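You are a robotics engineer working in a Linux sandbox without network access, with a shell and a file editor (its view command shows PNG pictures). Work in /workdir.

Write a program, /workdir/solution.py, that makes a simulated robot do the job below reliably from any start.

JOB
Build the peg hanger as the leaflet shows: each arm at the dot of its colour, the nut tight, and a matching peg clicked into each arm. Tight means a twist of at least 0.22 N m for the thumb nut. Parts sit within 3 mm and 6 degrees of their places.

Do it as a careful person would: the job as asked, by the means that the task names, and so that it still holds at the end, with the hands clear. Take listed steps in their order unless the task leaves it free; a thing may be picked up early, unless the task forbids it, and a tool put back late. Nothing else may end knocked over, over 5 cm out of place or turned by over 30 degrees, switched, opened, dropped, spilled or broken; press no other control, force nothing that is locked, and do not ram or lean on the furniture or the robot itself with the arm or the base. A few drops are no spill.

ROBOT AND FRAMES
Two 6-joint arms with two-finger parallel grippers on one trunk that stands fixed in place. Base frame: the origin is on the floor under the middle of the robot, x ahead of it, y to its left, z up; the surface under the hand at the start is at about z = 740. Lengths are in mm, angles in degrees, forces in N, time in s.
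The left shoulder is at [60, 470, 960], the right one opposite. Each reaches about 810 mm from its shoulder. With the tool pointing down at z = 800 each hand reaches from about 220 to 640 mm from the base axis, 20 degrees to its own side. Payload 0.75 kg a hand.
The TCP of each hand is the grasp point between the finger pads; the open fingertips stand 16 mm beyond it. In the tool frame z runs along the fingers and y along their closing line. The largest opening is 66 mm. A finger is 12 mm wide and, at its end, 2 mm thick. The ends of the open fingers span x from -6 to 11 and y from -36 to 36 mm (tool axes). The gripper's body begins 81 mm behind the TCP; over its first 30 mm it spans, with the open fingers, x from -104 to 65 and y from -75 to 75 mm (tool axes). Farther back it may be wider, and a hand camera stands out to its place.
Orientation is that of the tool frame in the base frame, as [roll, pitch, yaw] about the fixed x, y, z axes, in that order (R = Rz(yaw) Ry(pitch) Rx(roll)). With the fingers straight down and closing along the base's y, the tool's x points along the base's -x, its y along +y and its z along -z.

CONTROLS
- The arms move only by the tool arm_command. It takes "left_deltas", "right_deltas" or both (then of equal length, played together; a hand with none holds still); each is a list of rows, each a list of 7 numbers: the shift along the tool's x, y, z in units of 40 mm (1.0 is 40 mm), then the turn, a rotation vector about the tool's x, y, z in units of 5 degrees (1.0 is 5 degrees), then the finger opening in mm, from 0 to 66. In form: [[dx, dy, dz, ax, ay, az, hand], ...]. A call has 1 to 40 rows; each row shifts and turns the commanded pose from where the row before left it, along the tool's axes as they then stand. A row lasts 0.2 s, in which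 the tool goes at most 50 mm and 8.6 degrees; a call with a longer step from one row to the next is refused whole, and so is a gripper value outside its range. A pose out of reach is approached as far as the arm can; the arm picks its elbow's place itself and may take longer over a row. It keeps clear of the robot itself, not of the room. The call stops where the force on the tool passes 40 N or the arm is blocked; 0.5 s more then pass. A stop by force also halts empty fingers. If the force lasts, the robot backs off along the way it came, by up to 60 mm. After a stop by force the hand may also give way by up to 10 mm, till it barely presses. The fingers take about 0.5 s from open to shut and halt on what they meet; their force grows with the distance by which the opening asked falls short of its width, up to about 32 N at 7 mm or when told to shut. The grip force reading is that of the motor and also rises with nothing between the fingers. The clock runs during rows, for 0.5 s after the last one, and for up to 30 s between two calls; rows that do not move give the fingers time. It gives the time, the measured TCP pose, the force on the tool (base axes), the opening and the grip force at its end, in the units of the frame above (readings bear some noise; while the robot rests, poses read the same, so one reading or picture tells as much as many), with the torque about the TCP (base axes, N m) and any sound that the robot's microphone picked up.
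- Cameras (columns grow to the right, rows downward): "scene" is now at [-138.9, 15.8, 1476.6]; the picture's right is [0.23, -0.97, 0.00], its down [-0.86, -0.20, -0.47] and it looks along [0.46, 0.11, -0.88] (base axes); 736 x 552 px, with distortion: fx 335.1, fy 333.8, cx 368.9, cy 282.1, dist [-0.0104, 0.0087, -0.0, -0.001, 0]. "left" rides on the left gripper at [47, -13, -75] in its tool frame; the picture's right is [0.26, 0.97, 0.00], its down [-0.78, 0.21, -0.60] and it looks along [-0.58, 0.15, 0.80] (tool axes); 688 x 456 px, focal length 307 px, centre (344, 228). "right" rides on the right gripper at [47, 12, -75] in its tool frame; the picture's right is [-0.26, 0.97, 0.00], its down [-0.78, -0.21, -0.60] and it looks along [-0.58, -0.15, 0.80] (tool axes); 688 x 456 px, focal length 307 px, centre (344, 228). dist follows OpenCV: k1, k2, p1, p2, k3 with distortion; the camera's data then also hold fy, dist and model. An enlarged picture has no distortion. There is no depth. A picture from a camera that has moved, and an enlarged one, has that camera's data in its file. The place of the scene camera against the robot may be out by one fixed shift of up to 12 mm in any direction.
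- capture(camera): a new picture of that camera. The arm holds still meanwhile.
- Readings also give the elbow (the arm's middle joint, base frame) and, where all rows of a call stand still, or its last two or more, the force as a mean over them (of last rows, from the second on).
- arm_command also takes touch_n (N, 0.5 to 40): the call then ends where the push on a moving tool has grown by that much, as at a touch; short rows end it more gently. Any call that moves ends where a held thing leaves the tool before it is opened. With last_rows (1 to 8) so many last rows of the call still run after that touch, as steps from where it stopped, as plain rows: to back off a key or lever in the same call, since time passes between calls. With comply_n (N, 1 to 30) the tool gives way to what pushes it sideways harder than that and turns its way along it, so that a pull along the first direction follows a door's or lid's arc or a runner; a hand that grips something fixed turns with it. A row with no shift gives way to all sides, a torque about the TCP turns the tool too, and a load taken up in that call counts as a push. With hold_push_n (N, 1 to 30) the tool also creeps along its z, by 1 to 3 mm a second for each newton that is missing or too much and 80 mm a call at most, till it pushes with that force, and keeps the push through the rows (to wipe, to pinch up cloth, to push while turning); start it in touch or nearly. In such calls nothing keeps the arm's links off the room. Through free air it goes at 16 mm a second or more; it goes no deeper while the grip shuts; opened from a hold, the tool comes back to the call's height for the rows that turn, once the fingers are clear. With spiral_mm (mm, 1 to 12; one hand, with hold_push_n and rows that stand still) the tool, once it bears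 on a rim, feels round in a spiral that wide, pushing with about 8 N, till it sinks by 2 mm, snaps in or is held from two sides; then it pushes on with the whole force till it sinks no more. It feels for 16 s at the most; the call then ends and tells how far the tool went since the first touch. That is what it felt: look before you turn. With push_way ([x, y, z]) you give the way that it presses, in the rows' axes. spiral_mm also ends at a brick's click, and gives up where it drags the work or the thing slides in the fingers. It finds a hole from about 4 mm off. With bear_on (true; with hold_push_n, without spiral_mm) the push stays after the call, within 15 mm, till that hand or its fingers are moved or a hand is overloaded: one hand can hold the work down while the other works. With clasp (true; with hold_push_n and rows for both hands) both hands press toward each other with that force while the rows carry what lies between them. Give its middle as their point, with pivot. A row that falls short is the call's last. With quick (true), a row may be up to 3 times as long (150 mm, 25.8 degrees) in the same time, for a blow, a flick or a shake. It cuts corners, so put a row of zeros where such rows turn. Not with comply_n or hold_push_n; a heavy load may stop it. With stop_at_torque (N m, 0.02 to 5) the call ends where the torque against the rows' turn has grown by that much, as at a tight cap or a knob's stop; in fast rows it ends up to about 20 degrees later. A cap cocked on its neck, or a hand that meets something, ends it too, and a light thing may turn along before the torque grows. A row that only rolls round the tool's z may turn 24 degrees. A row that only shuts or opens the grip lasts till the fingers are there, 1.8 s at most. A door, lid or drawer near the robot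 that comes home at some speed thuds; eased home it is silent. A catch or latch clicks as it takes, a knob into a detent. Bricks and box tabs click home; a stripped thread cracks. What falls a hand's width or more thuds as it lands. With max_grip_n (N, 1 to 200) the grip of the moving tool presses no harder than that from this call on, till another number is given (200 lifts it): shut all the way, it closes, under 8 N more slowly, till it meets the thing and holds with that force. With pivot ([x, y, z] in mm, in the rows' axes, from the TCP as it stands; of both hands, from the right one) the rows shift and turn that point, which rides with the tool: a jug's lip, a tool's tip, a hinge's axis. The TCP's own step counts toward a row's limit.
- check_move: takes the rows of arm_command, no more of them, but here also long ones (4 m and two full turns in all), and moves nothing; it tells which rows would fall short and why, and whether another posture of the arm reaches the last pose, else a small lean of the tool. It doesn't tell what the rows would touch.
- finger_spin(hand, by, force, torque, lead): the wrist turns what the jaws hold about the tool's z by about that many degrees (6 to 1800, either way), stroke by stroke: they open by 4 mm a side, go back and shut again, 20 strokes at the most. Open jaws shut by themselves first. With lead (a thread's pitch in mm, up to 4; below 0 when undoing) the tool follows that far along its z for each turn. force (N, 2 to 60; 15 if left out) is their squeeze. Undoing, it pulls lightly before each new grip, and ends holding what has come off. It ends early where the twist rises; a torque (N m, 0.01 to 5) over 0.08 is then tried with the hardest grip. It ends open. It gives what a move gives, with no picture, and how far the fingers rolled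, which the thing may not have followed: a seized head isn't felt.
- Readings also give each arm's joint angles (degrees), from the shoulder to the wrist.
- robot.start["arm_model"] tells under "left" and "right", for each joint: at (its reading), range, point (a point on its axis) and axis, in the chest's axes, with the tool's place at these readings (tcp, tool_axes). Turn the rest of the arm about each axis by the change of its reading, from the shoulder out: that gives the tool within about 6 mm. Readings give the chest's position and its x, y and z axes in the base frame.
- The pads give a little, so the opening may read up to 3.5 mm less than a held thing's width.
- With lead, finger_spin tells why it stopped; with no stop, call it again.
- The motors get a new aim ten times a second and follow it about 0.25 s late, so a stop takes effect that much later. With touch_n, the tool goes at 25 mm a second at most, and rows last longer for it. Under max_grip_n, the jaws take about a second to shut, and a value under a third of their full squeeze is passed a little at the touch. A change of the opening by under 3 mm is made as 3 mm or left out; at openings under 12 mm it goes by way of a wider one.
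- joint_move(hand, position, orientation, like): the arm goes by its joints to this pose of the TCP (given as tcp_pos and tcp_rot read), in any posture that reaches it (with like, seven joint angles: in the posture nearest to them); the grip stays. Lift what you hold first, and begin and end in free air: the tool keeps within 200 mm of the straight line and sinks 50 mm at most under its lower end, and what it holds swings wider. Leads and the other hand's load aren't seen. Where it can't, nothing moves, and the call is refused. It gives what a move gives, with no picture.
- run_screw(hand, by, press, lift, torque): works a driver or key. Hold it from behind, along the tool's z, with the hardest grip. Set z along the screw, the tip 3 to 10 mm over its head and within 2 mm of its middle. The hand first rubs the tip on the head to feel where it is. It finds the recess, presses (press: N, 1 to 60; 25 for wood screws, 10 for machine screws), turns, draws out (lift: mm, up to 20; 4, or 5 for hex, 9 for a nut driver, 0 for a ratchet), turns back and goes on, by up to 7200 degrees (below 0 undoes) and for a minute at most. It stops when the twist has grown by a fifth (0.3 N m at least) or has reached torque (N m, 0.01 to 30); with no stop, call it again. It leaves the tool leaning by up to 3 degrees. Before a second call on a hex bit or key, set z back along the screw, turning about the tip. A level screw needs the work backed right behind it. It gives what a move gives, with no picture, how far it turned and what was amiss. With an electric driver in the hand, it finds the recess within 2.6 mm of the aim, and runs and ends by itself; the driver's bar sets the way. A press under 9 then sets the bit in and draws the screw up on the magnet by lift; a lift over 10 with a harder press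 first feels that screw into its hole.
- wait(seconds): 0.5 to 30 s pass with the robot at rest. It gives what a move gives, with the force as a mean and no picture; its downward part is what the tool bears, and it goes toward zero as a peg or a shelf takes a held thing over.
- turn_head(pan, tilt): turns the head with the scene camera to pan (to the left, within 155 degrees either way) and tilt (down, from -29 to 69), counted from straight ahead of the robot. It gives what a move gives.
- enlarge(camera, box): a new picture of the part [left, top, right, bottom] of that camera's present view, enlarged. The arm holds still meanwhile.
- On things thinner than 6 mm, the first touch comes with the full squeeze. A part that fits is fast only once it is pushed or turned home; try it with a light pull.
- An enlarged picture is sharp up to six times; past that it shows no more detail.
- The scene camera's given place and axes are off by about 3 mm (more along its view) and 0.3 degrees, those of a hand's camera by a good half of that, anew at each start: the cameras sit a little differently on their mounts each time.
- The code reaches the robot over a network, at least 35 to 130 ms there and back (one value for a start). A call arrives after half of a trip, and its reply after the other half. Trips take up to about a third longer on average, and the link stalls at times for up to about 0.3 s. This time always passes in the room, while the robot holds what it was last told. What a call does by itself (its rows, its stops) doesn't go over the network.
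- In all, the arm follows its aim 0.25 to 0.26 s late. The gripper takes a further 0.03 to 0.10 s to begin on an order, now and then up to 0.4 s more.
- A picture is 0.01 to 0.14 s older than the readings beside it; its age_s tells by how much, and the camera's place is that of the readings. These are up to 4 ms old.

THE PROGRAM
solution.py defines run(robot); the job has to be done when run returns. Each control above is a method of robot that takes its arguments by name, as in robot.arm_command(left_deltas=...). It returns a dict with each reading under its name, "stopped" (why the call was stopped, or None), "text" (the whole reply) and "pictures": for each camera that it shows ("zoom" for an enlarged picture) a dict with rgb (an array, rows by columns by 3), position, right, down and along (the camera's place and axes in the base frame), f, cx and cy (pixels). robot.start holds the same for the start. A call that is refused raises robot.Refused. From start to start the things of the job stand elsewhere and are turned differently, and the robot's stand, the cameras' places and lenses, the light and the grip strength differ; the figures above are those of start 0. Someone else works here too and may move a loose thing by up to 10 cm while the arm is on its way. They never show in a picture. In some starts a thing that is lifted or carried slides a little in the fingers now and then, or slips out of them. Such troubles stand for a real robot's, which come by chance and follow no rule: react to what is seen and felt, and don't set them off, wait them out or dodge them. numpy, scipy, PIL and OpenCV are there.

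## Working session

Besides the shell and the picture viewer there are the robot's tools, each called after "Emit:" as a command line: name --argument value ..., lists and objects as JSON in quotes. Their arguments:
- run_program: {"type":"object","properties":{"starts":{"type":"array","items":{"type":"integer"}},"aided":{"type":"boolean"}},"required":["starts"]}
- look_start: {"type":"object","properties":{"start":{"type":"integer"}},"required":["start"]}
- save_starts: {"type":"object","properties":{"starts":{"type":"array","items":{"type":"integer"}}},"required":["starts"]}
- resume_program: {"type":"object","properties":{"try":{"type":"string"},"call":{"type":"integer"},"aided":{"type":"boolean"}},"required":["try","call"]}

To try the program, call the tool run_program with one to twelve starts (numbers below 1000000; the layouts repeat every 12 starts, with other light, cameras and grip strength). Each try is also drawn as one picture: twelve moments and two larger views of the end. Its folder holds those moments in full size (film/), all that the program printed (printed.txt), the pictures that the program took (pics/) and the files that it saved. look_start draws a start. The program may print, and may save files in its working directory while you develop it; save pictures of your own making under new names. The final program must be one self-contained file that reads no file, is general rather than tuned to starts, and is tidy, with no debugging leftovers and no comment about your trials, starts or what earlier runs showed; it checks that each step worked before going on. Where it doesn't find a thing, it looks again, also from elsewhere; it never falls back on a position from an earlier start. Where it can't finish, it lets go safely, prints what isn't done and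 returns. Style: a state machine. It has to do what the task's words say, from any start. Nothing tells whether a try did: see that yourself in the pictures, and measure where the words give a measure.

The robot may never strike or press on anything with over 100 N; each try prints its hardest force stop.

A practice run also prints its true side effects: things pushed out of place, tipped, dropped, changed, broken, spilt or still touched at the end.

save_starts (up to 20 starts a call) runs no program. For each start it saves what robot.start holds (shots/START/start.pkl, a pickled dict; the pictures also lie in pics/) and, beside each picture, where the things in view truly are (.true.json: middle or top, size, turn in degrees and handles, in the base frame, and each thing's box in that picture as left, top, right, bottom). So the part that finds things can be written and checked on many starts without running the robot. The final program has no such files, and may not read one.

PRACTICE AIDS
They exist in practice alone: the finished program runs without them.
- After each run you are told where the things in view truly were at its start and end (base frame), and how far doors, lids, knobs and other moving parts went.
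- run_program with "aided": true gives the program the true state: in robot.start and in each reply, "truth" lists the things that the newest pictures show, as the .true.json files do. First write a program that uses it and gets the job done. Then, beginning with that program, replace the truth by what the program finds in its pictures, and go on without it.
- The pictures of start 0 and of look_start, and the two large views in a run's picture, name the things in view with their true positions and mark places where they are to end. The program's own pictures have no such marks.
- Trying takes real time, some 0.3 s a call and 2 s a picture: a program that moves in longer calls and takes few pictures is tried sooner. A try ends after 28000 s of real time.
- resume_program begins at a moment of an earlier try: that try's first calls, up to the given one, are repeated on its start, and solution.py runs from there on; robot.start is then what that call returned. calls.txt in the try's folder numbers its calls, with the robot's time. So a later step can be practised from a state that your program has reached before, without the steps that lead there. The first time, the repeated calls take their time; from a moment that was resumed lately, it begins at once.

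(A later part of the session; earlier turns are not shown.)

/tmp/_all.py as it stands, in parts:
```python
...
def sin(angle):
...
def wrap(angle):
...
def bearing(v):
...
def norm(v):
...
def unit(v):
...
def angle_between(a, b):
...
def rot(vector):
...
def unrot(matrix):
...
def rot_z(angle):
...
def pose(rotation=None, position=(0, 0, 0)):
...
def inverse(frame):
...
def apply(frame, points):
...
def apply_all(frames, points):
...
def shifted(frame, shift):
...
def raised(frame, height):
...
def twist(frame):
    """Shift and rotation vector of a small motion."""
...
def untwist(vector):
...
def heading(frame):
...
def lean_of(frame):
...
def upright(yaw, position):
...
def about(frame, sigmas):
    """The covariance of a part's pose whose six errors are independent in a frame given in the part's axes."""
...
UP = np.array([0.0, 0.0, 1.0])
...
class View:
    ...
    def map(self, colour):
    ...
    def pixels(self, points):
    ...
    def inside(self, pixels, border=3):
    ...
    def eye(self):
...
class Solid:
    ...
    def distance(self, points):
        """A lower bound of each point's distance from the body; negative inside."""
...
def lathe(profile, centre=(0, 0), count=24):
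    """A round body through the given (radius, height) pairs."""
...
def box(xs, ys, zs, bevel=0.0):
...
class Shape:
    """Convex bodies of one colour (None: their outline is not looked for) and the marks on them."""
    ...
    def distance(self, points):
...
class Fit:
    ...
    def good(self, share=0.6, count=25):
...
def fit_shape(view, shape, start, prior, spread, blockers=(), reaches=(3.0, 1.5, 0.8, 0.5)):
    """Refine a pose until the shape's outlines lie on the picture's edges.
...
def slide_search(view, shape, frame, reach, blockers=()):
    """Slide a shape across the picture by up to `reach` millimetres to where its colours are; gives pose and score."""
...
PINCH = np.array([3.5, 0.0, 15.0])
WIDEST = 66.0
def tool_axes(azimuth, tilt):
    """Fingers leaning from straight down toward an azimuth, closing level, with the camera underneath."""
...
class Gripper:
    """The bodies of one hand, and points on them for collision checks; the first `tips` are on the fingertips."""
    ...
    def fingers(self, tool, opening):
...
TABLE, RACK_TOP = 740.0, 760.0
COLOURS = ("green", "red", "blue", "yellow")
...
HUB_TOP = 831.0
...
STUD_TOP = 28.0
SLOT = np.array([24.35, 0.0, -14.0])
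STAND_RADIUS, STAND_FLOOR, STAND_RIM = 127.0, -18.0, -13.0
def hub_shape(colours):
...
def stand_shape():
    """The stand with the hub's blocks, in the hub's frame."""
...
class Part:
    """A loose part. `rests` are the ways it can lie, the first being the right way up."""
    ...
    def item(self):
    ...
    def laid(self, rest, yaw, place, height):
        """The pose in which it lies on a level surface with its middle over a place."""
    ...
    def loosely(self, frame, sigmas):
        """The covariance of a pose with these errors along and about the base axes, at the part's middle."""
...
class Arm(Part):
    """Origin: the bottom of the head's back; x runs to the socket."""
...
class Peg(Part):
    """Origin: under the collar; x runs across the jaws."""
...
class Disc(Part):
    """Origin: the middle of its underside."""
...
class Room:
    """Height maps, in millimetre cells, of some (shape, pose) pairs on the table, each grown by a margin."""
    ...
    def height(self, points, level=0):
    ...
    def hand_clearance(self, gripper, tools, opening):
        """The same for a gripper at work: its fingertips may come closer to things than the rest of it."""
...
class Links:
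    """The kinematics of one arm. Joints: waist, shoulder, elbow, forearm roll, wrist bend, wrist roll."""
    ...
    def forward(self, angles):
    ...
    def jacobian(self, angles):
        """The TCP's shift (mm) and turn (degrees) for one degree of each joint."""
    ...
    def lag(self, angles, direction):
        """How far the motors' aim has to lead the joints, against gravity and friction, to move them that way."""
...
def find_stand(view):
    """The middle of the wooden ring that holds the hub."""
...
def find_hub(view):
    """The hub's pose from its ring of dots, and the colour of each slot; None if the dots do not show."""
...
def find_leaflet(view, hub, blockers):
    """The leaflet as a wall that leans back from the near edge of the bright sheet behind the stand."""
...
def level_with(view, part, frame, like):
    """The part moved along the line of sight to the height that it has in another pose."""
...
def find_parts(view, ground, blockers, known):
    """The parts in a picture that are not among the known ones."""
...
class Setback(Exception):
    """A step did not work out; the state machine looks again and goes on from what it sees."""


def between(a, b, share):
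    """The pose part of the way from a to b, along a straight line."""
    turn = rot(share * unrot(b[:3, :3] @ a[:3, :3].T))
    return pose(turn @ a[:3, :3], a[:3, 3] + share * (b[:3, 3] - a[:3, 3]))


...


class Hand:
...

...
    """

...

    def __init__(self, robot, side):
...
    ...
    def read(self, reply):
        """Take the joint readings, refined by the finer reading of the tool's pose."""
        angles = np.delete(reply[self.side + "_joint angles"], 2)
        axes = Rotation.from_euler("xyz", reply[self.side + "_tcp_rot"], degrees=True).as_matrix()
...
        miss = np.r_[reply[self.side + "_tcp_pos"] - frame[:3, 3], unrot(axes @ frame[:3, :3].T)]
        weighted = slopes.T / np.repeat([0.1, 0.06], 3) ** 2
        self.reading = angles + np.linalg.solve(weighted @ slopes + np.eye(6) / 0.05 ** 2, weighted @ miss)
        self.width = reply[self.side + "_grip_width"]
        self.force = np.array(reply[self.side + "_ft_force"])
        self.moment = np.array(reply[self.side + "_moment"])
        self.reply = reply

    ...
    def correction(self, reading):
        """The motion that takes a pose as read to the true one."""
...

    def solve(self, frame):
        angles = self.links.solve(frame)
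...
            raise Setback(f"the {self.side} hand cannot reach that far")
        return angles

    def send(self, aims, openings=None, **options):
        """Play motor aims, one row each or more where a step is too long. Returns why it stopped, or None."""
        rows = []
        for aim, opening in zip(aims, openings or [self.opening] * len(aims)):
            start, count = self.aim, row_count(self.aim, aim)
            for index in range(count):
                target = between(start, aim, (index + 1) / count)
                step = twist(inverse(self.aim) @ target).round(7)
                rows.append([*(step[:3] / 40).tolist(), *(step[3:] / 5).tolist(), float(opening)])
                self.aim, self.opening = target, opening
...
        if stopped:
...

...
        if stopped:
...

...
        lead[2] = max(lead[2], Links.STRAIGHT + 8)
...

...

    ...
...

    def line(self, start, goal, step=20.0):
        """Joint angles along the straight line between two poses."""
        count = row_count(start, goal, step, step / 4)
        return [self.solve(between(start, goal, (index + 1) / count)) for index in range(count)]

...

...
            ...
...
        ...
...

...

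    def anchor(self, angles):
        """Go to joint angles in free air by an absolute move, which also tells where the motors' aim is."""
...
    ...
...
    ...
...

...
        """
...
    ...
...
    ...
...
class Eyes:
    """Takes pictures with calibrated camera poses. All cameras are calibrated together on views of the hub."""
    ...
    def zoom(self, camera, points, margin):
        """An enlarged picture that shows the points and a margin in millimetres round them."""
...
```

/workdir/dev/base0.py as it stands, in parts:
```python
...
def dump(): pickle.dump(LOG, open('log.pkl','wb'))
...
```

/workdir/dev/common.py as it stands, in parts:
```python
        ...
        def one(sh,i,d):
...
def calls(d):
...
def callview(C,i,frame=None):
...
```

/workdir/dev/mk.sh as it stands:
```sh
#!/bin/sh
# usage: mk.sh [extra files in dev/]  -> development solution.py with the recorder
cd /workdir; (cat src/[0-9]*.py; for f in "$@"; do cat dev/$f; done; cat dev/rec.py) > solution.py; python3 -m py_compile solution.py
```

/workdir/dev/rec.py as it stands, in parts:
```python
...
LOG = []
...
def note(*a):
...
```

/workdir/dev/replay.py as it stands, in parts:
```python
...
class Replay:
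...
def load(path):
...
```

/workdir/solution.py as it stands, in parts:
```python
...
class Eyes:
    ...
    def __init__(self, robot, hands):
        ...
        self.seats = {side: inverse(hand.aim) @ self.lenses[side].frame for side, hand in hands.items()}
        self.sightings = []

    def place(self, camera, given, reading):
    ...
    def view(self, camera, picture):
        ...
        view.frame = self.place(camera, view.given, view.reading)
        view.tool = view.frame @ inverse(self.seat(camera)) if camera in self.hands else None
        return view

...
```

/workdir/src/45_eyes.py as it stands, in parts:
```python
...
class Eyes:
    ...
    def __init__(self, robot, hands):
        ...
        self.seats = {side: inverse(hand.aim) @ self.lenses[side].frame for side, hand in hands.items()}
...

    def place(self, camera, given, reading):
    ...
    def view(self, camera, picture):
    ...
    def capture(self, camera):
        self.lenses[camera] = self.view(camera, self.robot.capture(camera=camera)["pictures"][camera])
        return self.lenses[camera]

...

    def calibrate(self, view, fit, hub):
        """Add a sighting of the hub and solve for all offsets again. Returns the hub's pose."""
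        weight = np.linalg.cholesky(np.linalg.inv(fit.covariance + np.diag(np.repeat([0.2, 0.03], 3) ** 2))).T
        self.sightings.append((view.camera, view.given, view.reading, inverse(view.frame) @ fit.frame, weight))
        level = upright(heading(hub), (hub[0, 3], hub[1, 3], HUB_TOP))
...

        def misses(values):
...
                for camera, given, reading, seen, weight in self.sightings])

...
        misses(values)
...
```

```bash
cd /workdir; cat > src/40_hand.py <<'E'


# ---------------------------------------------------------------- driving one arm

class Setback(Exception):
    """A step did not work out; the state machine looks again and goes on from what it sees."""


def between(a, b, share):
    """The pose part of the way from a to b, along a straight line."""
    turn = rot(share * unrot(b[:3, :3] @ a[:3, :3].T))
    return pose(turn @ a[:3, :3], a[:3, 3] + share * (b[:3, 3] - a[:3, 3]))


def row_count(a, b, shift=47.0, turn=8.3):
    step = twist(inverse(a) @ b)
    return max(1, int(np.ceil(max(norm(step[:3]) / shift, norm(step[3:]) / turn))))


def backed(tool, back, up=0.0):
    """A tool pose drawn back along the fingers and lifted."""
    return shifted(tool, up * UP - back * tool[:3, 2])


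class Hand:
    """One arm. Poses and joint angles are true ones: the readings corrected by the calibration.

    The joints are soft and stick, so the motors' `aim` leads them by a modelled lag plus a learnt `bias`.
    A held part is the `load`; `hold` is its pose in the tool frame.
    """

    STIFFNESS = np.array([43.0, 265.0, 227.0, 10.0, 37.0, 10.0])
    REVERSAL_COST = np.array([0.2, 9.0, 4.0, 0.2, 0.3, 0.1])

    def __init__(self, robot, side):
        self.robot, self.side, self.gripper = robot, side, Gripper(side)
        self.model, self.links = Links(side), Links(side)
        self.offsets, self.bias, self.way = np.zeros((3, 6))
        self.opening, self.load, self.hold = WIDEST, None, None
        self.read(robot.start)
        self.aim = self.model.forward(self.reading)
        self.parking = self.model.solve(pose(tool_axes(0, 25), (310, self.model.shoulder[1], 1000)))

    def read(self, reply):
        """Take the joint readings, refined by the finer reading of the tool's pose."""
        angles = np.delete(reply[self.side + "_joint angles"], 2)
        axes = Rotation.from_euler("xyz", reply[self.side + "_tcp_rot"], degrees=True).as_matrix()
        frame, slopes = self.model.forward(angles), self.model.jacobian(angles)
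        miss = np.r_[reply[self.side + "_tcp_pos"] - frame[:3, 3], unrot(axes @ frame[:3, :3].T)]
        weighted = slopes.T / np.repeat([0.1, 0.06], 3) ** 2
        self.reading = angles + np.linalg.solve(weighted @ slopes + np.eye(6) / 0.05 ** 2, weighted @ miss)
        self.width = reply[self.side + "_grip_width"]
        self.force = np.array(reply[self.side + "_ft_force"])
        self.moment = np.array(reply[self.side + "_moment"])
        self.reply = reply

    @property
    def angles(self):
        return self.reading + self.offsets

    @property
    def frame(self):
        return self.links.forward(self.angles)

    def correction(self, reading):
        """The motion that takes a pose as read to the true one."""
        return self.links.forward(reading + self.offsets) @ inverse(self.model.forward(reading))

    def solve(self, frame):
        angles = self.links.solve(frame)
        if self.links.room(angles) < -8:
            raise Setback(f"the {self.side} hand cannot reach that far")
        return angles

    def send(self, aims, openings=None, **options):
        """Play motor aims, one row each or more where a step is too long. Returns why it stopped, or None."""
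        rows = []
        for aim, opening in zip(aims, openings or [self.opening] * len(aims)):
            start, count = self.aim, row_count(self.aim, aim)
            for index in range(count):
                target = between(start, aim, (index + 1) / count)
                step = twist(inverse(self.aim) @ target).round(7)
                rows.append([*(step[:3] / 40).tolist(), *(step[3:] / 5).tolist(), float(opening)])
                self.aim, self.opening = target, opening
        stopped = None
        while rows and not stopped:
            self.read(self.robot.arm_command(**{self.side + "_deltas": rows[:40]}, **options))
            rows, stopped = rows[40:], self.reply["stopped"]
        if stopped:
            self.aim = self.model.forward(self.reading)
        if self.load:
            self.load.frame = self.frame @ self.hold
        return stopped

    def move(self, aims, openings=None, **options):
        stopped = self.send(aims, openings, **options)
        if stopped:
            raise Setback(f"the {self.side} hand was {stopped}")

    def aim_for(self, angles, way, extra=0):
        """The motor aim that brings the joints, moving that way, to these angles."""
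        lead = angles - self.offsets + self.links.lag(angles, way) + self.bias + extra
        lead[2] = max(lead[2], Links.STRAIGHT + 8)
        return self.model.forward(lead)

    def learn(self, moved):
        """Update the bias from where the joints have come to rest in free air."""
        gap = self.model.solve(self.aim) - self.reading
        low, high = gap - self.links.lag(self.angles, 1), gap - self.links.lag(self.angles, -1)
        at_edge = (np.abs(self.way) == 1) & (moved * self.way > 0.03)
        self.bias = np.nan_to_num(np.where(at_edge, np.where(self.way > 0, low, high), np.clip(self.bias, low, high)))

    def aims_along(self, path):
        self.bias, aims = np.zeros(6), []
        for previous, angles in zip([self.angles] + path, path):
            self.way = np.clip((angles - previous) / 0.12, -1, 1)
            aims.append(self.aim_for(angles, self.way))
        return aims

    def follow(self, path, rest=0):
        """Move through free air along a path of joint angles."""
        aims = self.aims_along(path)
        self.move(aims + aims[-1:] * rest)
        self.learn(self.way)

    def line(self, start, goal, step=20.0):
        """Joint angles along the straight line between two poses."""
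        count = row_count(start, goal, step, step / 4)
        return [self.solve(between(start, goal, (index + 1) / count)) for index in range(count)]

    def spaced(self, path):
        """A dense path of joint angles, thinned out to one point a row."""
        frames = self.links.forward(path)
        shifts = np.linalg.norm(np.diff(frames[:, :3, 3], axis=0), axis=1)
        turned = np.degrees(np.linalg.norm(np.diff(frames[:, :3, :3], axis=0), axis=(1, 2)) / np.sqrt(2))
        rows = np.r_[0, np.cumsum(np.max([shifts / 44, turned / 7.8, np.abs(np.diff(path, axis=0)).max(1) / 12], 0))]
        marks = np.linspace(0, rows[-1], int(rows[-1]) + 2)[1:]
        return list(np.column_stack([np.interp(marks, rows, joint) for joint in path.T]))

    def route(self, room, start, goal):
        """A path between two postures that arches over the obstacles, with whatever the hand holds."""
        cloud = self.gripper.cloud(max(self.opening, self.width))
        if self.load:
            cloud = np.vstack([cloud, apply(self.hold, self.load.points)])
        shares = np.linspace(0, 1, 49)[:, None]
        best, best_clearance = None, -np.inf
        for arch, delay in ((0, 0), (4, 0), (9, 0.5), (15, 0.8), (22, 1), (32, 1)):
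            path = start + (shares - delay * sin(360 * shares) / (2 * np.pi)) * (goal - start)
            path[:, 1] -= arch * sin(180 * shares[:, 0])
            frames = self.links.forward(path)
            points, places = apply_all(frames, cloud), frames[:, :3, 3]
            close = np.linalg.norm(places[:, None] - places[[0, -1]], axis=2).min(1) < 25
            clearance = np.where(close, room.clearance(points, 0) + 1, room.clearance(points, 2))[1:-1].min()
            if clearance > best_clearance:
                best, best_clearance = path, clearance
            if clearance > 0:
                break
        if best_clearance < -10:
            raise Setback(f"the {self.side} hand has no clear way")
        return self.spaced(best)

    def travel(self, room, goal, leave=(), arrive=None, rest=1):
        """Go through the tool poses `leave`, over to the posture `goal`, and straight on to the pose `arrive`."""
        path = [self.angles]
        for frame in leave:
            path += self.line(self.links.forward(path[-1]), frame)
        path += self.route(room, path[-1], goal)
        if arrive is not None:
            path += self.line(self.links.forward(goal), arrive, 15)
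        self.follow(path[1:], rest)

    def anchor(self, angles):
        """Go to joint angles in free air by an absolute move, which also tells where the motors' aim is."""
        aim = self.model.forward(angles)
        self.read(self.robot.joint_move(
            hand=self.side, position=aim[:3, 3].tolist(), like=np.insert(angles, 2, 0).tolist(),
            orientation=Rotation.from_matrix(aim[:3, :3]).as_euler("xyz", degrees=True).tolist()))
        self.aim = aim

    def slopes_at(self, point):
        """The Jacobian of a point of the tool."""
        slopes = self.links.jacobian(self.angles)
        slopes[:3] += np.radians(np.cross(slopes[3:].T, self.frame[:3, :3] @ point).T)
        return slopes

    def miss(self, goal, point):
        return np.r_[apply(goal, point) - apply(self.frame, point), unrot(goal[:3, :3] @ self.frame[:3, :3].T)]

    def nudge(self, goal, point, touching=False):
        """One small step that brings a point of the tool to its place in a goal pose.

        The big joints stick most, so they turn back only where the others cannot make up for them.
        """
        slack = np.array([0.25, 0.25, 0.8, 0.7, 0.7, 0.7])
        slopes, miss = self.slopes_at(point) / slack[:, None], self.miss(goal, point) / slack
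        options = []
        for frozen in ([], [1], [2], [1, 2]):
            free = slopes * ~np.isin(np.arange(6), frozen)
            step = np.linalg.solve(free.T @ free + 0.05 * np.eye(6), free.T @ miss)
            options.append((norm(slopes @ step - miss) ** 2 + self.REVERSAL_COST @ (step * self.way < -0.02), step))
        step = min(options, key=lambda option: option[0])[1]
        self.way = np.where(np.abs(step) > 0.02, np.sign(step), self.way)
        before = self.angles
        self.move([self.aim_for(before + step, self.way)])
        if not touching:
            self.learn(self.angles - before)

    def steer(self, goal, point, level, height, tries=4):
        """Nudge until a point is within a level distance and a height of its place. Returns whether it is."""
        for remaining in range(tries, -1, -1):
            miss = self.miss(goal, point)
            if norm(miss[:2]) < level and abs(miss[2]) < height and norm(miss[3:]) < 2:
                return True
            if remaining:
                self.nudge(goal, point)
        return False

    def pushing(self, point, force):
        """How much further the motors have to aim to push down with a force at a point of the tool."""
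        return np.degrees(np.degrees(self.slopes_at(point)[2] * -force) / 1000 / self.STIFFNESS)

    def press(self, point, forces):
        """Push straight down with these forces, a row each, and leave the aim at the last."""
        unit_push = self.pushing(point, 1.0)
        self.way = np.clip(unit_push / 0.02, -1, 1)
        return self.send([self.aim_for(self.angles, self.way * min(force / 3, 1), unit_push * force) for force in forces])

    def set_fingers(self, opening, **options):
        self.move([self.aim], [opening], **options)
E
python3 - <<'E'
p='/workdir/src/45_eyes.py'; s=open(p).read()
a=s.index('    def calibrate')
s=s[:a]+'''    def calibrate(self, view, fit, hub):
        """Add a sighting of the hub and solve for all offsets again. Returns the hub's pose."""
        weight = np.linalg.cholesky(np.linalg.inv(fit.covariance + np.diag(np.repeat([0.2, 0.03], 3) ** 2))).T
        self.sightings.append((view.camera, view.given, view.reading, inverse(view.frame) @ fit.frame, weight))
        level = upright(heading(hub), (hub[0, 3], hub[1, 3], HUB_TOP))
        joints, mount = [0.6, 0.6, 0.6, 2, 2, 2], [1.2, 1.2, 2.5, 0.17, 0.17, 0.17]
        spread = np.array([joints, joints, [2.5] * 6, mount, mount, [7, 7, 7, 0.3, 0.3, 0.3], [99, 99, 0.2, 0.1, 0.1, 99]])

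        def misses(values):
            self.known = values.reshape(7, 6).copy()
            for hand, offsets, shift in zip(self.hands.values(), self.known, self.known[2].reshape(2, 3)):
                hand.offsets, hand.links.shoulder = offsets, hand.model.shoulder + shift
            self.mounts = dict(zip(self.CAMERAS, map(untwist, self.known[3:6])))
            return np.concatenate([values / spread.ravel()] + [
                weight @ twist(inverse(self.place(camera, given, reading) @ seen) @ level @ untwist(self.known[6]))
                for camera, given, reading, seen, weight in self.sightings])

        values = np.r_[self.known[:6].ravel(), twist(inverse(level) @ hub)]
        miss = misses(values)
        slopes = np.column_stack([(misses(values + step) - miss) * 100 for step in np.eye(len(values)) * 0.01])
        for _ in range(3):
            values = values - np.linalg.lstsq(slopes, misses(values), rcond=None)[0]
        misses(values)
        return level @ untwist(self.known[6])
'''
s=s.replace('''        self.sightings = []
''','''        self.sightings, self.known = [], np.zeros((7, 6))
''')
s=s.replace('''        view.tool = view.frame @ inverse(self.seat(camera)) if camera in self.hands else None
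''','')
s=s.replace('''        self.lenses[camera] = self.view(camera, self.robot.capture(camera=camera)["pictures"][camera])
''','''        self.lenses[camera] = self.view(camera, self.robot.capture(camera=camera)["pictures"][camera])
''')
open(p,'w').write(s)
E
cat > src/50_planning.py <<'E'


# ---------------------------------------------------------------- choosing hands and grips

class Hold:
    """A hand at a part that has some pose, with one of the part's grips."""

    def __init__(self, hand, grip, frame, cost):
        self.hand, self.grip, self.frame, self.cost = hand, grip, frame, cost
        self.key, self.free = (hand.side, id(grip)), None

    @property
    def tool(self):
        return self.frame @ self.grip.frame


def strain(links, angles):
    """How badly a posture suits fine work: stretched, near a joint limit or twisted."""
    room = links.room(angles)
    stretch = np.maximum(60 + Links.STRAIGHT - angles[..., 2], 0) / 17
    cost = (stretch ** 2 + (np.maximum(28 - angles[..., 4], 0) / 12) ** 2 + (np.maximum(9 - room, 0) / 6) ** 2
            + np.abs(angles[..., 3]) / 120 + np.abs(angles[..., 5]) / 150)
    return np.where(room > 1.5, cost, np.inf)


class Planner:
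    """Finds the way of one part to a goal: in one hand, by way of the table, or from hand to hand."""

    SPOTS = [(x, y) for x in (290, 350) for y in range(-240, 241, 60)]
    MEETING = (370, 0, 960)

    def __init__(self, hands, room, part):
        self.hands, self.room, self.part = hands, room, part

    def holds(self, frames, costs=0.0, among=None):
        """The holds within reach at some poses of the part, cheapest first; `among` limits hands and grips."""
        frames, found = np.array(frames), []
        for hand in self.hands.values():
            grips = [grip for grip in self.part.grips if among is None or (hand.side, id(grip)) in among]
            if grips and len(frames):
                tools = frames[:, None] @ np.array([grip.frame for grip in grips])
                cost = strain(hand.links, hand.links.solve(tools)) + np.reshape(costs, (-1, 1))
                found += [Hold(hand, grips[g], frames[f], cost[f, g]) for f, g in np.argwhere(cost < 20)]
        return sorted(found, key=lambda hold: hold.cost)

    def free(self, hold):
        """Whether the hand fits there, open and shut, and can lift from there."""
        if hold.free is None:
            hand, tool = hold.hand, hold.tool
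            hold.free = (all(self.room.hand_clearance(hand.gripper, tool, opening)[0] >= 0
                             for opening in (hold.grip.opening, hold.grip.width))
                         and hand.links.room(hand.links.solve(raised(tool, 45))) > -2)
        return hold.free

    def best_of_each(self, holds):
        """For each hand and grip, the cheapest hold that is free."""
        best = {}
        for hold in holds:
            if hold.key not in best and self.free(hold):
                best[hold.key] = hold
        return best

    @staticmethod
    def cheapest(ends, count):
        return dict(sorted(ends.items(), key=lambda item: item[1].cost + item[1].grip.cost)[:count])

    def linked(self, frames, ends):
        """For each pose of the part, the (cost, hold there, end) that lead on to one of the ends, cheapest first."""
        links = {frame.tobytes(): [] for frame in frames}
        for hold in self.holds(frames, among=ends):
            end = ends[hold.key]
            links[hold.frame.tobytes()].append((hold.cost + hold.grip.cost + end.cost, hold, end))
        return [sorted(links[frame.tobytes()], key=lambda link: link[0]) for frame in frames]

    def direct(self, takes, puts):
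        for key in takes.keys() & puts.keys():
            yield takes[key].cost + takes[key].grip.cost + puts[key].cost, [takes[key], puts[key]]

    def table_poses(self):
        part = self.part
        frames = [part.laid(part.rests[0], yaw, spot, TABLE) for spot in self.SPOTS for yaw in range(0, 360, 20)]
        points = apply_all(np.array(frames), part.points[::5])
        return [frame for frame, height in zip(frames, self.room.height(points, 2).max(1)) if height < TABLE + 15]

    def by_table(self, takes, puts):
        frames = self.table_poses()
        pairs = [(downs, ups) for downs, ups in zip(self.linked(frames, takes), self.linked(frames, puts)) if downs and ups]
        for downs, ups in sorted(pairs, key=lambda pair: pair[0][0][0] + pair[1][0][0])[:25]:
            down, up = (next((link for link in links if self.free(link[1])), None) for links in (downs, ups))
            if down and up:
                yield down[0] + up[0] + 4, [down[2], down[1], up[1], up[2]]

    def apart(self, giver, taker):
        """Whether two hands can hold the part together, the one coming and the other leaving."""
        for back_giver, back_taker in ((0, 0), (0, 15), (0, 40), (15, 0), (40, 0)):
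            cloud = apply(backed(taker.grip.frame, back_taker), taker.hand.gripper.cloud(taker.grip.opening))
            for opening in (giver.grip.width, giver.grip.opening):
                bodies = giver.hand.gripper.bodies(backed(giver.grip.frame, back_giver), opening)
                for (shape, frame), margin in zip(bodies, (5, 5, 25)):
                    if shape.distance(apply(inverse(frame), cloud)).min() < margin:
                        return False
        return True

    def by_hand(self, takes, puts):
        frames = [pose(rot_z(yaw), self.MEETING) for yaw in range(0, 360, 15)]
        pairs = {}
        for gives, gets in zip(self.linked(frames, takes), self.linked(frames, puts)):
            for give, get in itertools.product(gives, gets):
                key, cost = (give[1].key, get[1].key), give[0] + get[0] + 5
                if give[1].hand is not get[1].hand and cost < pairs.get(key, (np.inf,))[0]:
                    pairs[key] = cost, [give[2], give[1], get[1], get[2]]
        for cost, holds in sorted(pairs.values(), key=lambda pair: pair[0])[:250]:
            if norm(holds[1].grip.point - holds[2].grip.point) > 20 and self.apart(holds[1], holds[2]):
                yield cost, holds
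                return

    def plan(self, goals, costs):
        """The cheapest (cost, holds): one to take and one to put, and for a way round two more between them."""
        takes = self.best_of_each(self.holds([self.part.frame]))
        puts = self.best_of_each(self.holds(goals, costs))
        plans = list(self.direct(takes, puts))
        if min((cost for cost, _ in plans), default=np.inf) > 6:
            takes, puts = self.cheapest(takes, 16), self.cheapest(puts, 24)
            if not isinstance(self.part, Peg):
                plans += self.by_table(takes, puts)
            if isinstance(self.part, Peg) or not plans:
                plans += self.by_hand(takes, puts)
        return min(plans, key=lambda plan: plan[0], default=(np.inf, None))


# ---------------------------------------------------------------- the places that the leaflet gives the parts

class Seat:
    """A place for one part, filled in a step of the leaflet. `entry` is how far above it the part starts to go in."""

    def __init__(self, step, kind, colour, frame, entry):
        self.step, self.kind, self.colour, self.frame, self.entry = step, kind, colour, frame, entry
        self.part, self.done = None, False

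    def goals(self):
        """The poses in which the part may be let go, and what each costs."""
        if self.kind is Arm:
            return [self.frame, raised(self.frame, 7.8)], [0, 1]
        yaws = range(0, 360, 15) if self.kind is Peg else range(0, 45 if self.kind is Nut else 15, 5)
        frames = [self.frame @ upright(yaw, (0, 0, self.entry - 2 if self.kind is Nut else 0)) for yaw in yaws]
        return frames, [2.5 * (self.kind is Peg and yaw % 180 > 0) for yaw in yaws]


def seats_on(hub, colours):
    arms = [Seat(2 if colour in COLOURS[:2] else 3, Arm, colour, hub @ upright(45 * k, rot_z(45 * k) @ SLOT), -SLOT[2])
            for k, colour in enumerate(colours)]
    pegs = [Seat(arm.step + 4, Peg, arm.colour, arm.frame @ pose(None, Arm.SOCKET), Peg.PIN) for arm in arms]
    for arm, peg in zip(arms, pegs):
        peg.arm = arm
    middle = [Seat(4, Disc, "dark", hub, STUD_TOP), Seat(5, Nut, "teal", raised(hub, Disc.HEIGHT), STUD_TOP - Disc.HEIGHT)]
    return sorted(arms + middle + pegs, key=lambda seat: (seat.step, -seat.frame[0, 3]))
E
cat > dev/v17.py <<'E'
import time
from common import *
from replay import Replay
def desc(h):
    T=h.tool; q=h.hand.links.solve(T)
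    return '%s(%d,%d az%d t%d%s b%d c%.1f)'%(h.hand.side[0].upper(),h.grip.point[0],h.grip.point[2],bearing(T[:3,2]),angle_between(T[:3,2],-UP),'^' if T[2,0]>0.01 else '',q[2]-11.2,h.cost)
for k in map(int,sys.argv[1:]):
    d=f'../runs/010_start{k}'; C=calls(d); s=callview(C,4); v=callview(C,5); R=Replay(d)
    hands={x:Hand(R,x) for x in('left','right')}
    HUB,cols=find_hub(v); sh=hub_shape(cols); HUB=fit_shape(v,sh,HUB,HUB,[15,15,.1,.3,.3,5]).frame
    stand=(stand_shape(),HUB); leaf=find_leaflet(s,HUB,[stand])
    ground=lambda p: HUB_TOP+STAND_FLOOR if norm((p-HUB[:3,3])[:2])<105 else TABLE
    truth=[x for i in (6,7) for x in C[i][2]['truth']]; found=[]
    for i in (6,7):
        found+=find_parts(callview(C,i),ground,[stand,(sh,HUB)],[p.item for p in found]+[(Shape([lathe([(46,-18),(46,0)])]),HUB),leaf])
    off=np.median([min((np.array(x['centre'])-p.middle for x in truth),key=norm) for p in found],0)*[1,1,0]
    HUB=upright(heading(HUB),HUB[:3,3]+off); stand=(stand[0],HUB)
    yaw=[x['yaw'] for x in truth if 'peg' in x['name']][0]
    for p in found:
        p.frame=shifted(p.frame,off)
        if isinstance(p,Peg): p.frame=upright(yaw,[*p.frame[:2,3],760])
    print('layout',k%12,HUB[:2,3].round())
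    for seat in seats_on(HUB,cols):
        t=time.time(); plans=[]
        for p in [p for p in found if type(p) is seat.kind and p.colour==seat.colour and not hasattr(p,'used')]:
            room=Room([stand,(sh,HUB),leaf]+[o.item for o in found if o is not p])
            plans.append((*Planner(hands,room,p).plan(*seat.goals()),p))
        c,h,p=min(plans,key=lambda x:x[0]); p.used=1; p.frame=seat.frame
        print('  %-10s %4d %.1f %.1fs'%(p.name,heading(seat.frame),c,time.time()-t),' '.join(map(desc,h or [])), ('yaw%d'%wrap(heading(h[-1].frame)-heading(seat.frame))) if h and seat.kind is Peg else '', h[1].frame[:3,3].round() if h and len(h)>2 else '')
E
cd dev; python3 v17.py 12 22
```

```text
layout 0 [523.  52.]
  green arm     0 5.0 0.1s L(3,12 az-72 t44 b51 c1.4) L(3,12 az0 t43 b53 c2.1)  
  red arm     -89 5.3 0.1s L(38,7 az4 t50 b89 c1.9) L(38,7 az-89 t49 b44 c2.9)  
  red arm      90 1.8 0.1s L(52,7 az-162 t19 b57 c1.1) L(52,7 az-89 t19 b53 c0.8)  
  green arm  -179 1.3 0.1s L(52,7 az-30 t10 b110 c0.4) L(52,7 az0 t9 b48 c0.9)  
  yellow arm  -44 4.2 0.1s L(52,7 az94 t40 b42 c3.0) L(52,7 az-44 t40 b42 c1.2)  
  blue arm     45 5.7 0.1s L(91,11 az-53 t35 b64 c0.9) L(91,11 az0 t34 b52 c0.8)  
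  blue arm   -134 4.8 0.1s L(52,7 az-24 t0 b89 c0.1) L(52,7 az-100 t0 b91 c0.3) R(52,7 az80 t29 b57 c0.3) R(52,7 az45 t29 b61 c0.1)  [299. 170. 740.]
  yellow arm  135 2.8 0.0s L(66,7 az0 t30 b100 c1.2) L(66,7 az-44 t29 b89 c0.4)  
  dark disc     0 5.1 0.1s R(0,3 az-10 t0 b112 c0.0) R(0,3 az44 t0 b66 c0.1) L(0,5 az-59 t24 b61 c0.0) L(0,5 az-49 t24 b51 c0.4)  [350. -60. 740.]
  teal nut      0 3.6 0.0s R(0,9 az51 t47 b111 c1.8) R(0,9 az50 t48 b52 c0.6)  
  green peg     0 inf 0.1s   
  red peg     -89 1.4 0.1s R(0,27 az7 t29 b70 c0.5) R(0,27 az0 t29 b50 c1.0) yaw0 
  red peg      90 inf 0.0s   
  green peg  -179 1.5 0.1s R(0,27 az7 t29 b51 c0.6) R(0,27 az90 t29 b49 c0.9) yaw-180 
  yellow peg  -44 2.6 0.1s R(0,27 az7 t40 b72 c1.0) R(0,27 az45 t40 b39 c1.6) yaw0 
  blue peg     45 inf 0.1s   
  blue peg   -134 4.0 0.1s R(0,27 az7 t40 b55 c0.8) R(0,27 az30 t40 b80 c3.2) yaw75 
  yellow peg  135 4.9 0.1s R(0,27 az7 t40 b68 c1.2) R(0,27 az45 t40 b28 c3.7) yaw180 
layout 10 [573.   1.]
  green arm     0 inf 0.1s   
  red arm     -89 7.7 0.3s L(52,7 az13 t0 b68 c0.2) L(52,7 az-59 t0 b76 c0.0) R(52,7 az120 t49 b67 c1.3) R(52,7 az90 t49 b42 c2.1)  [265. 104. 740.]
  red arm      90 10.8 0.1s L(38,7 az-70 t40 b46 c1.9) L(38,7 az20 t40 b77 c1.2) L(52,7 az-160 t49 b59 c1.3) L(52,7 az-89 t49 b44 c1.9)  [243.  43. 740.]
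  green arm  -179 inf 0.1s   
  yellow arm  -44 11.5 0.1s L(66,7 az-25 t20 b73 c0.1) L(66,7 az19 t19 b101 c1.0) L(3,12 az-160 t48 b56 c1.3) L(3,12 az-44 t48 b41 c2.4)  [397. 197. 740.]
  blue arm     45 9.9 0.1s L(52,7 az-36 t0 b72 c0.2) L(52,7 az0 t0 b77 c0.4) R(3,12 az0 t48 b56 c1.3) R(3,12 az45 t48 b41 c2.5)  [240.  60. 740.]
  blue arm   -134 inf 0.0s   
  yellow arm  135 3.3 0.0s L(52,7 az53 t30 b38 c3.3) L(52,7 az-44 t29 b62 c0.1)  
  dark disc     0 4.8 0.1s R(0,6 az14 t39 b122 c2.0) R(0,6 az25 t40 b39 c1.8)  
  teal nut      0 7.1 0.1s R(0,9 az153 t0 b113 c0.0) R(0,9 az59 t0 b59 c0.0) L(0,9 az14 t48 b61 c1.3) L(0,9 az-44 t48 b53 c0.6)  [290.   0. 740.]
  green peg     0 inf 0.1s   
  red peg     -89 1.7 0.1s R(0,27 az-11 t29 b87 c0.8) R(0,27 az0 t29 b50 c0.9) yaw0 
  red peg      90 inf 0.1s   
  green peg  -179 1.5 0.1s R(0,27 az-11 t29 b73 c0.6) R(0,27 az90 t29 b50 c0.9) yaw-180 
  yellow peg  -44 2.9 0.1s R(0,43 az-11 t49 b89 c1.5) R(0,43 az45 t49 b46 c1.1) yaw0 
  blue peg     45 inf 0.1s   
  blue peg   -134 1.3 0.1s R(0,27 az79 t29 b48 c1.3) R(0,27 az45 t29 b73 c0.1) yaw0 
  yellow peg  135 2.9 0.1s R(0,43 az-11 t49 b94 c1.8) R(0,43 az45 t49 b52 c0.8) yaw-180 
```

```bash
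cd /workdir; cat > src/60_world.py <<'E'


# ---------------------------------------------------------------- what is where

class World:
    """The fixtures, the seats and the loose parts, as the cameras last showed them."""

    def __init__(self, eyes, hands, hub, colours, leaflet):
        self.eyes, self.hands, self.hub = eyes, hands, hub
        self.core, self.stand = (hub_shape(colours), hub), (stand_shape(), hub)
        self.fixtures = [self.core, self.stand] + ([leaflet] if leaflet else [])
        self.seats, self.loose, self.rack = seats_on(hub, colours), [], None

    @property
    def parts(self):
        held = [hand.load for hand in self.hands.values()]
        return [part for part in self.loose + [seat.part for seat in self.seats] if part and part not in held]

    def room(self, without=None):
        return Room(self.fixtures + [part.item for part in self.parts if part is not without])

    def blockers(self, view, without=None):
        """Everything that may hide a part from a camera."""
        items = [self.core, self.stand] + [part.item for part in self.parts if part is not without]
        for side, hand in self.hands.items():
            items += (hand.gripper.fingers if side == view.camera else hand.gripper.bodies)(hand.frame, hand.width + 1)
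        return items

    def ground(self, point):
        return HUB_TOP + STAND_FLOOR if norm((point - self.hub[:3, 3])[:2]) < STAND_RADIUS else TABLE

    def refit(self, view, part, sigmas, start=None, reaches=(3.0, 1.5, 0.8, 0.5)):
        """Fit a part near its present pose, which is off by about these sigmas."""
        start = part.frame if start is None else start
        return fit_shape(view, part.shape, start, start, part.loosely(start, sigmas), self.blockers(view, part), reaches)

    def survey(self, sign):
        """Look over the left (1) or right (-1) half of the table for loose parts."""
        corners = [(x, sign * y, TABLE) for x, far in ((230, 540), (840, 580)) for y in (-50, far)]
        view = self.eyes.zoom("scene", np.array(corners), 0)
        for part in list(self.loose):
            if view.inside(view.pixels(part.corners)).all():
                fit = self.refit(view, part, (0.7, 0.7, 0.3, 0.3, 0.3, 1), reaches=(2.0,))
                if not fit.good(0.45, 15):
                    self.loose.remove(part)
        known = [(Shape([lathe([(46, STAND_FLOOR), (46, 0)])]), self.hub)] + self.fixtures[2:3]
        found = find_parts(view, self.ground, self.blockers(view), known + [part.item for part in self.parts])
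        self.loose += found
        self.line_up([part for part in found if isinstance(part, Peg) and lean_of(part.frame) < 10])

    def line_up(self, pegs):
        """Pegs stand with their jaws along the rack, whose place and direction follow from theirs."""
        if self.rack is None and len(pegs) > 4:
            places = np.array([peg.frame[:3, 3] for peg in pegs])
            yaw = min(range(180), key=lambda yaw: np.ptp(places @ rot_z(yaw)[:, 1]))
            local = places @ rot_z(yaw)
            (left, near, _), (right, far, _) = local.min(0) - 25, local.max(0) + 25
            self.rack = Shape([box((left, right), (near, far), (TABLE, RACK_TOP))]), upright(yaw, (0, 0, 0))
            self.fixtures.append(self.rack)
        for peg in pegs:
            peg.frame = upright(heading(self.rack[1] if self.rack else peg.frame), [*peg.frame[:2, 3], RACK_TOP])

    def look_closely(self, hand, part):
        """Measure a part with a hand's camera."""
        view = self.eyes.zoom(hand.side, part.corners, 14)
        start = slide_search(view, part.shape, part.frame, 14, self.blockers(view, part))[0]
        fit = self.refit(view, part, (6, 6, 1.0, 0.5, 0.5, 6), level_with(view, part, start, part.frame))
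        if not fit.good():
            raise Setback(f"the {part.name} is not where it was")
        part.frame = fit.frame

    def look_in_hand(self, hand):
        """Measure how a hand holds its load."""
        part = hand.load
        view = self.eyes.zoom(hand.side, part.corners, 8)
        spread = about(inverse(hand.hold) @ pose(None, PINCH), (0.7, 0.5, 0.7, 2, 3, 1.5))
        fit = fit_shape(view, part.shape, part.frame, part.frame, spread, self.blockers(view))
        if not fit.good(0.5):
            raise Setback(f"the {part.name} has slipped in the {hand.side} hand")
        hand.hold, part.frame = inverse(hand.frame) @ fit.frame, fit.frame

    def inspect(self, seat):
        """See whether the part that was put into a seat is home."""
        part = seat.part
        view = self.eyes.zoom("scene", part.corners, 25)
        fits = [self.refit(view, part, (0.8, 0.8, 4, 2, 3, 2), raised(seat.frame, lift)) for lift in (0, 6, 13)]
        fit = max(fits, key=lambda fit: fit.share)
        part.frame = fit.frame
        seat.done = fit.good(0.5) and norm(apply(fit.frame, part.tip) - apply(seat.frame, part.tip)) < 2
E
cat > src/70_job.py <<'E'


# ---------------------------------------------------------------- the state machine

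class Job:
    """Each state is a method that does one step, checks it and returns the next state."""

    SEARCH = [(0, 0), (1.2, 0), (-1.2, 0), (0, 1.3), (0, -1.3), (2.4, 0), (-2.4, 0), (0, 0)]

    def __init__(self, robot):
        self.robot = robot
        self.hands = {side: Hand(robot, side) for side in ("left", "right")}
        self.eyes = Eyes(robot, self.hands)
        self.world = self.seat = self.part = None
        self.holds, self.setbacks = [], 0

    def run(self, state):
        while state:
            try:
                state = state()
            except Setback as setback:
                print("Setback:", setback)
                self.setbacks += 1
                state = self.recover if self.setbacks < 12 else None

    def calibrate(self):
        for hand in self.hands.values():
            hand.anchor(hand.parking)
        self.robot.turn_head(pan=0, tilt=48)
        whole = self.eyes.capture("scene")
        view = self.eyes.zoom("scene", find_stand(whole)[None], 50)
        hub, colours = find_hub(view)
        shape = hub_shape(colours)
        fit = fit_shape(view, shape, hub, hub, (15, 15, 15, 3, 3, 5))
        hub = self.eyes.calibrate(view, fit, fit.frame)
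        leaflet = find_leaflet(whole, hub, [(stand_shape(), hub)])
        room = World(self.eyes, self.hands, hub, colours, leaflet).room()
        for hand in self.hands.values():
            for index, angles in enumerate(self.viewpoints(hand, hub)):
                hand.travel(room, angles, rest=2)
                view = self.eyes.zoom(hand.side, hub[None, :3, 3], 72 if index == 0 else 43)
                start = slide_search(view, shape, hub, 50 if index == 0 else 22)[0]
                fit = fit_shape(view, shape, start, start, (15, 15, 15, 4, 4, 4))
                if fit.good(0.75):
                    hub = self.eyes.calibrate(view, fit, hub)
            hand.travel(room, hand.parking, rest=0)
        self.world = World(self.eyes, self.hands, hub, colours, leaflet)
        self.world.survey(1)
        self.world.survey(-1)
        return self.choose

    def viewpoints(self, hand, hub):
        """Postures from which a hand's camera sees the hub, with the wrist turned in different ways."""
        middle = hub[:3, 3]
        sight = self.eyes.seat(hand.side)[:3, 3], unit([-0.33, -0.08 * hand.links.sign, 0.94])
        for swing, least_tilt, spin, distance in ((0, 28, 0, 300), (28, 42, 0, 180), (15, 40, 60, 190),
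                                                  (-15, 40, -60, 190), (-28, 42, 0, 170)):
            for tilt in range(least_tilt, least_tilt + 25, 3):
                axes = tool_axes(bearing(middle - hand.links.shoulder) + swing, tilt) @ rot_z(spin)
                place = middle - axes @ (sight[0] + distance * sight[1])
                angles = hand.links.solve(pose(axes, np.maximum(place, (0, -1000, HUB_TOP + 65))))
                if hand.links.room(angles) > 2:
                    yield angles
                    break

    def choose(self):
        world = self.world
        self.seat = next((seat for seat in world.seats if not seat.done), None)
        if not self.seat:
            return None
        plans = [(*Planner(self.hands, world.room(part), part).plan(*self.seat.goals()), part) for part in world.loose
                 if isinstance(part, self.seat.kind) and part.colour == self.seat.colour]
        _, self.holds, self.part = min(plans, key=lambda plan: plan[0], default=(0, None, None))
        if not self.holds:
            raise Setback(f"no {self.seat.colour} {self.seat.kind.__name__.lower()} is within reach")
        return self.take

    def standoff(self, hold):
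        """A pose near a hold from which the hand's camera sees the part."""
        room, hand = self.world.room(), hold.hand
        for back, up in ((28, 22), (14, 30), (0, 45), (0, 80)):
            tool = backed(hold.tool, back, up)
            if room.hand_clearance(hand.gripper, tool, hold.grip.opening + 8)[0] > 4 and hand.links.room(hand.links.solve(tool)) > -2:
                break
        return tool

    def take(self):
        hold, part = self.holds[0], self.part
        hand, grip = hold.hand, hold.grip
        hand.opening = min(grip.opening + 8, WIDEST)
        hand.travel(self.world.room(), hand.solve(raised(self.standoff(hold), 20)), arrive=self.standoff(hold))
        self.world.look_closely(hand, part)
        tool = part.frame @ grip.frame
        hand.opening = grip.opening
        hand.follow(hand.line(hand.frame, raised(tool, 24)) + hand.line(raised(tool, 24), raised(tool, 10), 8))
        hand.nudge(raised(tool, 4), PINCH)
        hand.steer(tool, PINCH, 1.0, 0.8)
        self.grasp(hand, part, grip)
        return self.fit if len(self.holds) == 2 else self.set_down

    def grasp(self, hand, part, grip):
        """Shut the fingers on a part, which they centre and square between them."""
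        hand.set_fingers(0)
        if not -4.5 < hand.width - grip.width < 2:
            raise Setback(f"the {hand.side} hand missed the {part.name}")
        pinch = pose(None, PINCH)
        error = twist(inverse(part.frame @ grip.frame @ pinch) @ hand.frame @ pinch) * [1, 0, 1, 0, 1, 0]
        hand.load, hand.hold = part, inverse(grip.frame @ pinch @ untwist(error) @ inverse(pinch))
        part.frame = hand.frame @ hand.hold

    def way_out(self, hand):
        """Tool poses that lift a load, drawing it out from under the stand's rim first if need be."""
        outward = (hand.load.corners - self.world.hub[:3, 3]) * [1, 1, 0]
        nearest = outward[np.linalg.norm(outward, axis=1).argmin()]
        under = hand.load.middle[2] < TABLE + 25 and norm(nearest) < STAND_RADIUS + 16
        shift = unit(nearest) * (STAND_RADIUS + 18 - norm(nearest)) * under
        return [shifted(hand.frame, shift * share + height * UP) for share, height in ((0, 10), (0, 26), (1, 26), (1, 45))]

    def carry(self, hand, frame, leave):
        """Bring the load to a pose, from above, and see how it sits in the fingers."""
        tool = frame @ inverse(hand.hold)
        hand.travel(self.world.room(), hand.solve(raised(tool, 20)), leave, tool)
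        self.world.look_in_hand(hand)

    def release(self, hand, grip):
        hand.set_fingers(grip.opening)
        hand.load = None

    def withdraw(self, hand):
        """Lift an empty hand clear and park it."""
        hand.travel(self.world.room(), hand.parking, [raised(hand.frame, 15), raised(hand.frame, 45)], rest=0)

    def set_down(self):
        hold = self.holds[1]
        hand, part = hold.hand, self.part
        self.carry(hand, raised(hold.frame, 22), self.way_out(hand))
        tool = hold.frame @ inverse(hand.hold)
        hand.follow(hand.line(hand.frame, raised(tool, 5), 8))
        hand.nudge(raised(tool, -2), PINCH, touching=True)
        self.release(hand, hold.grip)
        part.frame = part.laid(part.rests[0], heading(part.frame), part.middle, TABLE)
        self.holds = self.holds[2:]
        if self.holds[0].hand is hand:
            hand.follow(hand.line(hand.frame, raised(hand.frame, 45)))
        else:
            self.withdraw(hand)
        return self.take

    def fit(self):
        hold, seat, part = self.holds[1], self.seat, self.part
        hand = hold.hand
        rest = hold.frame[2, 3] - seat.frame[2, 3]
        self.carry(hand, raised(hold.frame, seat.entry - rest + 18), self.way_out(hand))
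        tip = apply(hand.hold, part.tip)

        def height():
            return apply(part.frame, part.tip)[2] - apply(seat.frame, part.tip)[2]

        for offset in self.SEARCH:
            mouth = raised(hold.frame @ pose(None, (*offset, 0)), seat.entry - rest) @ inverse(hand.hold)
            hand.follow(hand.line(hand.frame, raised(mouth, 7), 6))
            hand.steer(raised(mouth, 4), tip, 0.8, 1.2, 2)
            hand.steer(raised(mouth, 1.5), tip, 0.45, 1.0)
            hand.nudge(raised(mouth, -3), tip, touching=True)
            hand.nudge(raised(mouth, -6), tip, touching=True)
            if height() > seat.entry - 3:
                hand.press(tip, [3, 6])
            if height() < seat.entry - 3:
                break
        else:
            raise Setback(f"the {part.name} does not go in")
        for _ in range(3):
            if height() > rest + 1:
                hand.nudge(raised(hand.frame, max(rest - height() - 1, -10)), tip, touching=True)
        self.release(hand, hold.grip)
        self.world.loose.remove(part)
        seat.part = part
        self.withdraw(hand)
        return self.check

    def check(self):
        self.world.inspect(self.seat)
        if not self.seat.done:
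            raise Setback(f"the {self.part.name} is not home")
        return self.choose

    def recover(self):
        return None


def run(robot):
    job = Job(robot)
    job.run(job.calibrate)
E
cat > dev/trace.py <<'E'

# ---- development tracing and snapshots
import io as _io, base64 as _b64, zlib as _zlib, pickle as _pickle, os as _os
VERBOSE = 1
def _wrap(cls, name, after):
    old = getattr(cls, name)
    def new(self, *a, **k):
        before = self.angles.copy() if cls is Hand else None
        out = old(self, *a, **k); after(self, out, before, *a, **k); return out
    new.__name__ = name; setattr(cls, name, new)
def _nudged(H, out, before, goal, point, touching=False):
    if VERBOSE: note('   nudge' + '!' * touching, -H.miss(goal, point), 'dq', H.angles - before, 'way', H.way.round().astype(int), 'bias', H.bias, 'Fz', H.force[2])
_wrap(Hand, 'nudge', _nudged)
_wrap(Hand, 'follow', lambda H, out, b, path, rest=0: VERBOSE and note('   follow', len(path), -H.miss(H.links.forward(path[-1]), PINCH), 'bias', H.bias))
_wrap(Hand, 'press', lambda H, out, b, point, forces: note('   press', forces, out, H.miss(H.links.forward(b), point) * -1, H.force, H.reply.get('sound'), [l for l in H.reply['text'].split('\n') if 'sound' in l or 'click' in l]))
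_wrap(Hand, 'set_fingers', lambda H, out, b, opening, **k: note('   fingers', opening, H.width, H.miss(H.links.forward(b), PINCH) * -1))
_fit_shape = fit_shape
def fit_shape(view, shape, start, prior, spread, blockers=(), reaches=(3.0, 1.5, 0.8, 0.5)):
    f = _fit_shape(view, shape, start, prior, spread, blockers, reaches)
    if len(reaches) > 3:
        note('   fit', view.camera, shape.colour, f.share, f.count, twist(inverse(prior) @ f.frame), 'sd', np.sqrt(np.diag(f.covariance)) if f.count else None)
        LOG.append(dict(kind='fit', call=len(REC.calls) - 1, cam=view.frame, colour=shape.colour, n=len(shape.corners), prior=prior, frame=f.frame, share=f.share))
    return f
def _desc(h):
    T = h.tool; q = h.hand.links.solve(T)
    return '%s(%d,%d az%d t%d%s b%d)' % (h.hand.side[0].upper(), h.grip.point[0], h.grip.point[2], bearing(T[:3, 2]), angle_between(T[:3, 2], -UP), '^' if T[2, 0] > 0.01 else '', q[2] - 11.2)
_KINDS = (Arm, Peg, Disc, Nut)
class _P(_pickle.Pickler):
    def persistent_id(s, o):
        if o is REC: return ('robot',)
        if isinstance(o, type) and globals().get(o.__name__) is o and o.__module__ == __name__: return ('cls', o.__name__)
        if isinstance(o, Gripper): return ('gripper', 'right' if o.palm.solids[0].corners[:, 1].mean() > 0 else 'left')
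        if isinstance(o, Grip):
            for k in _KINDS:
                for i, g in enumerate(k.grips):
                    if g is o: return ('grip', k.__name__, i)
        if isinstance(o, Shape):
            for (k, c), sh in Part.shapes.items():
                if sh is o: return ('shape', k.__name__, c)
        if isinstance(o, np.ndarray) and o.size > 100000: return ('none',)
class _U(_pickle.Unpickler):
    def persistent_load(s, p):
        g = globals()
        if p[0] == 'robot': return REC
        if p[0] == 'cls': return g[p[1]]
        if p[0] == 'gripper': return Gripper(p[1])
        if p[0] == 'grip': return g[p[1]].grips[p[2]]
        if p[0] == 'shape': return g[p[1]](p[2]).shape
def snapshot(job):
    b = _io.BytesIO(); _P(b).dump(job); return _zlib.compress(b.getvalue())
def restore(data):
    return _U(_io.BytesIO(_zlib.decompress(data))).load()
STOP = lambda job, name: False
def _state(name):
    old = getattr(Job, name)
    def new(self):
        if type(REC).__name__ == 'Recorder':
            LOG.append(dict(kind='state', name=name, call=len(REC.calls) - 1, data=snapshot(self)))
        note('==', name, *([self.part.name, round(heading(self.seat.frame))] + [_desc(h) for h in self.holds] if name == 'take' else []))
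        if STOP(self, name): return None
        return old(self)
    new.__name__ = name; setattr(Job, name, new)
for _n in 'calibrate choose take set_down hand_over fit check recover tighten push_home search finish'.split():
    if hasattr(Job, _n): _state(_n)
E
cat > dev/t1.py <<'E'
STOP = lambda job, name: name=='choose' and all(s.done for s in job.world.seats[:8])
E
dev/mk.sh trace.py t1.py
```

```text
(no output)
```

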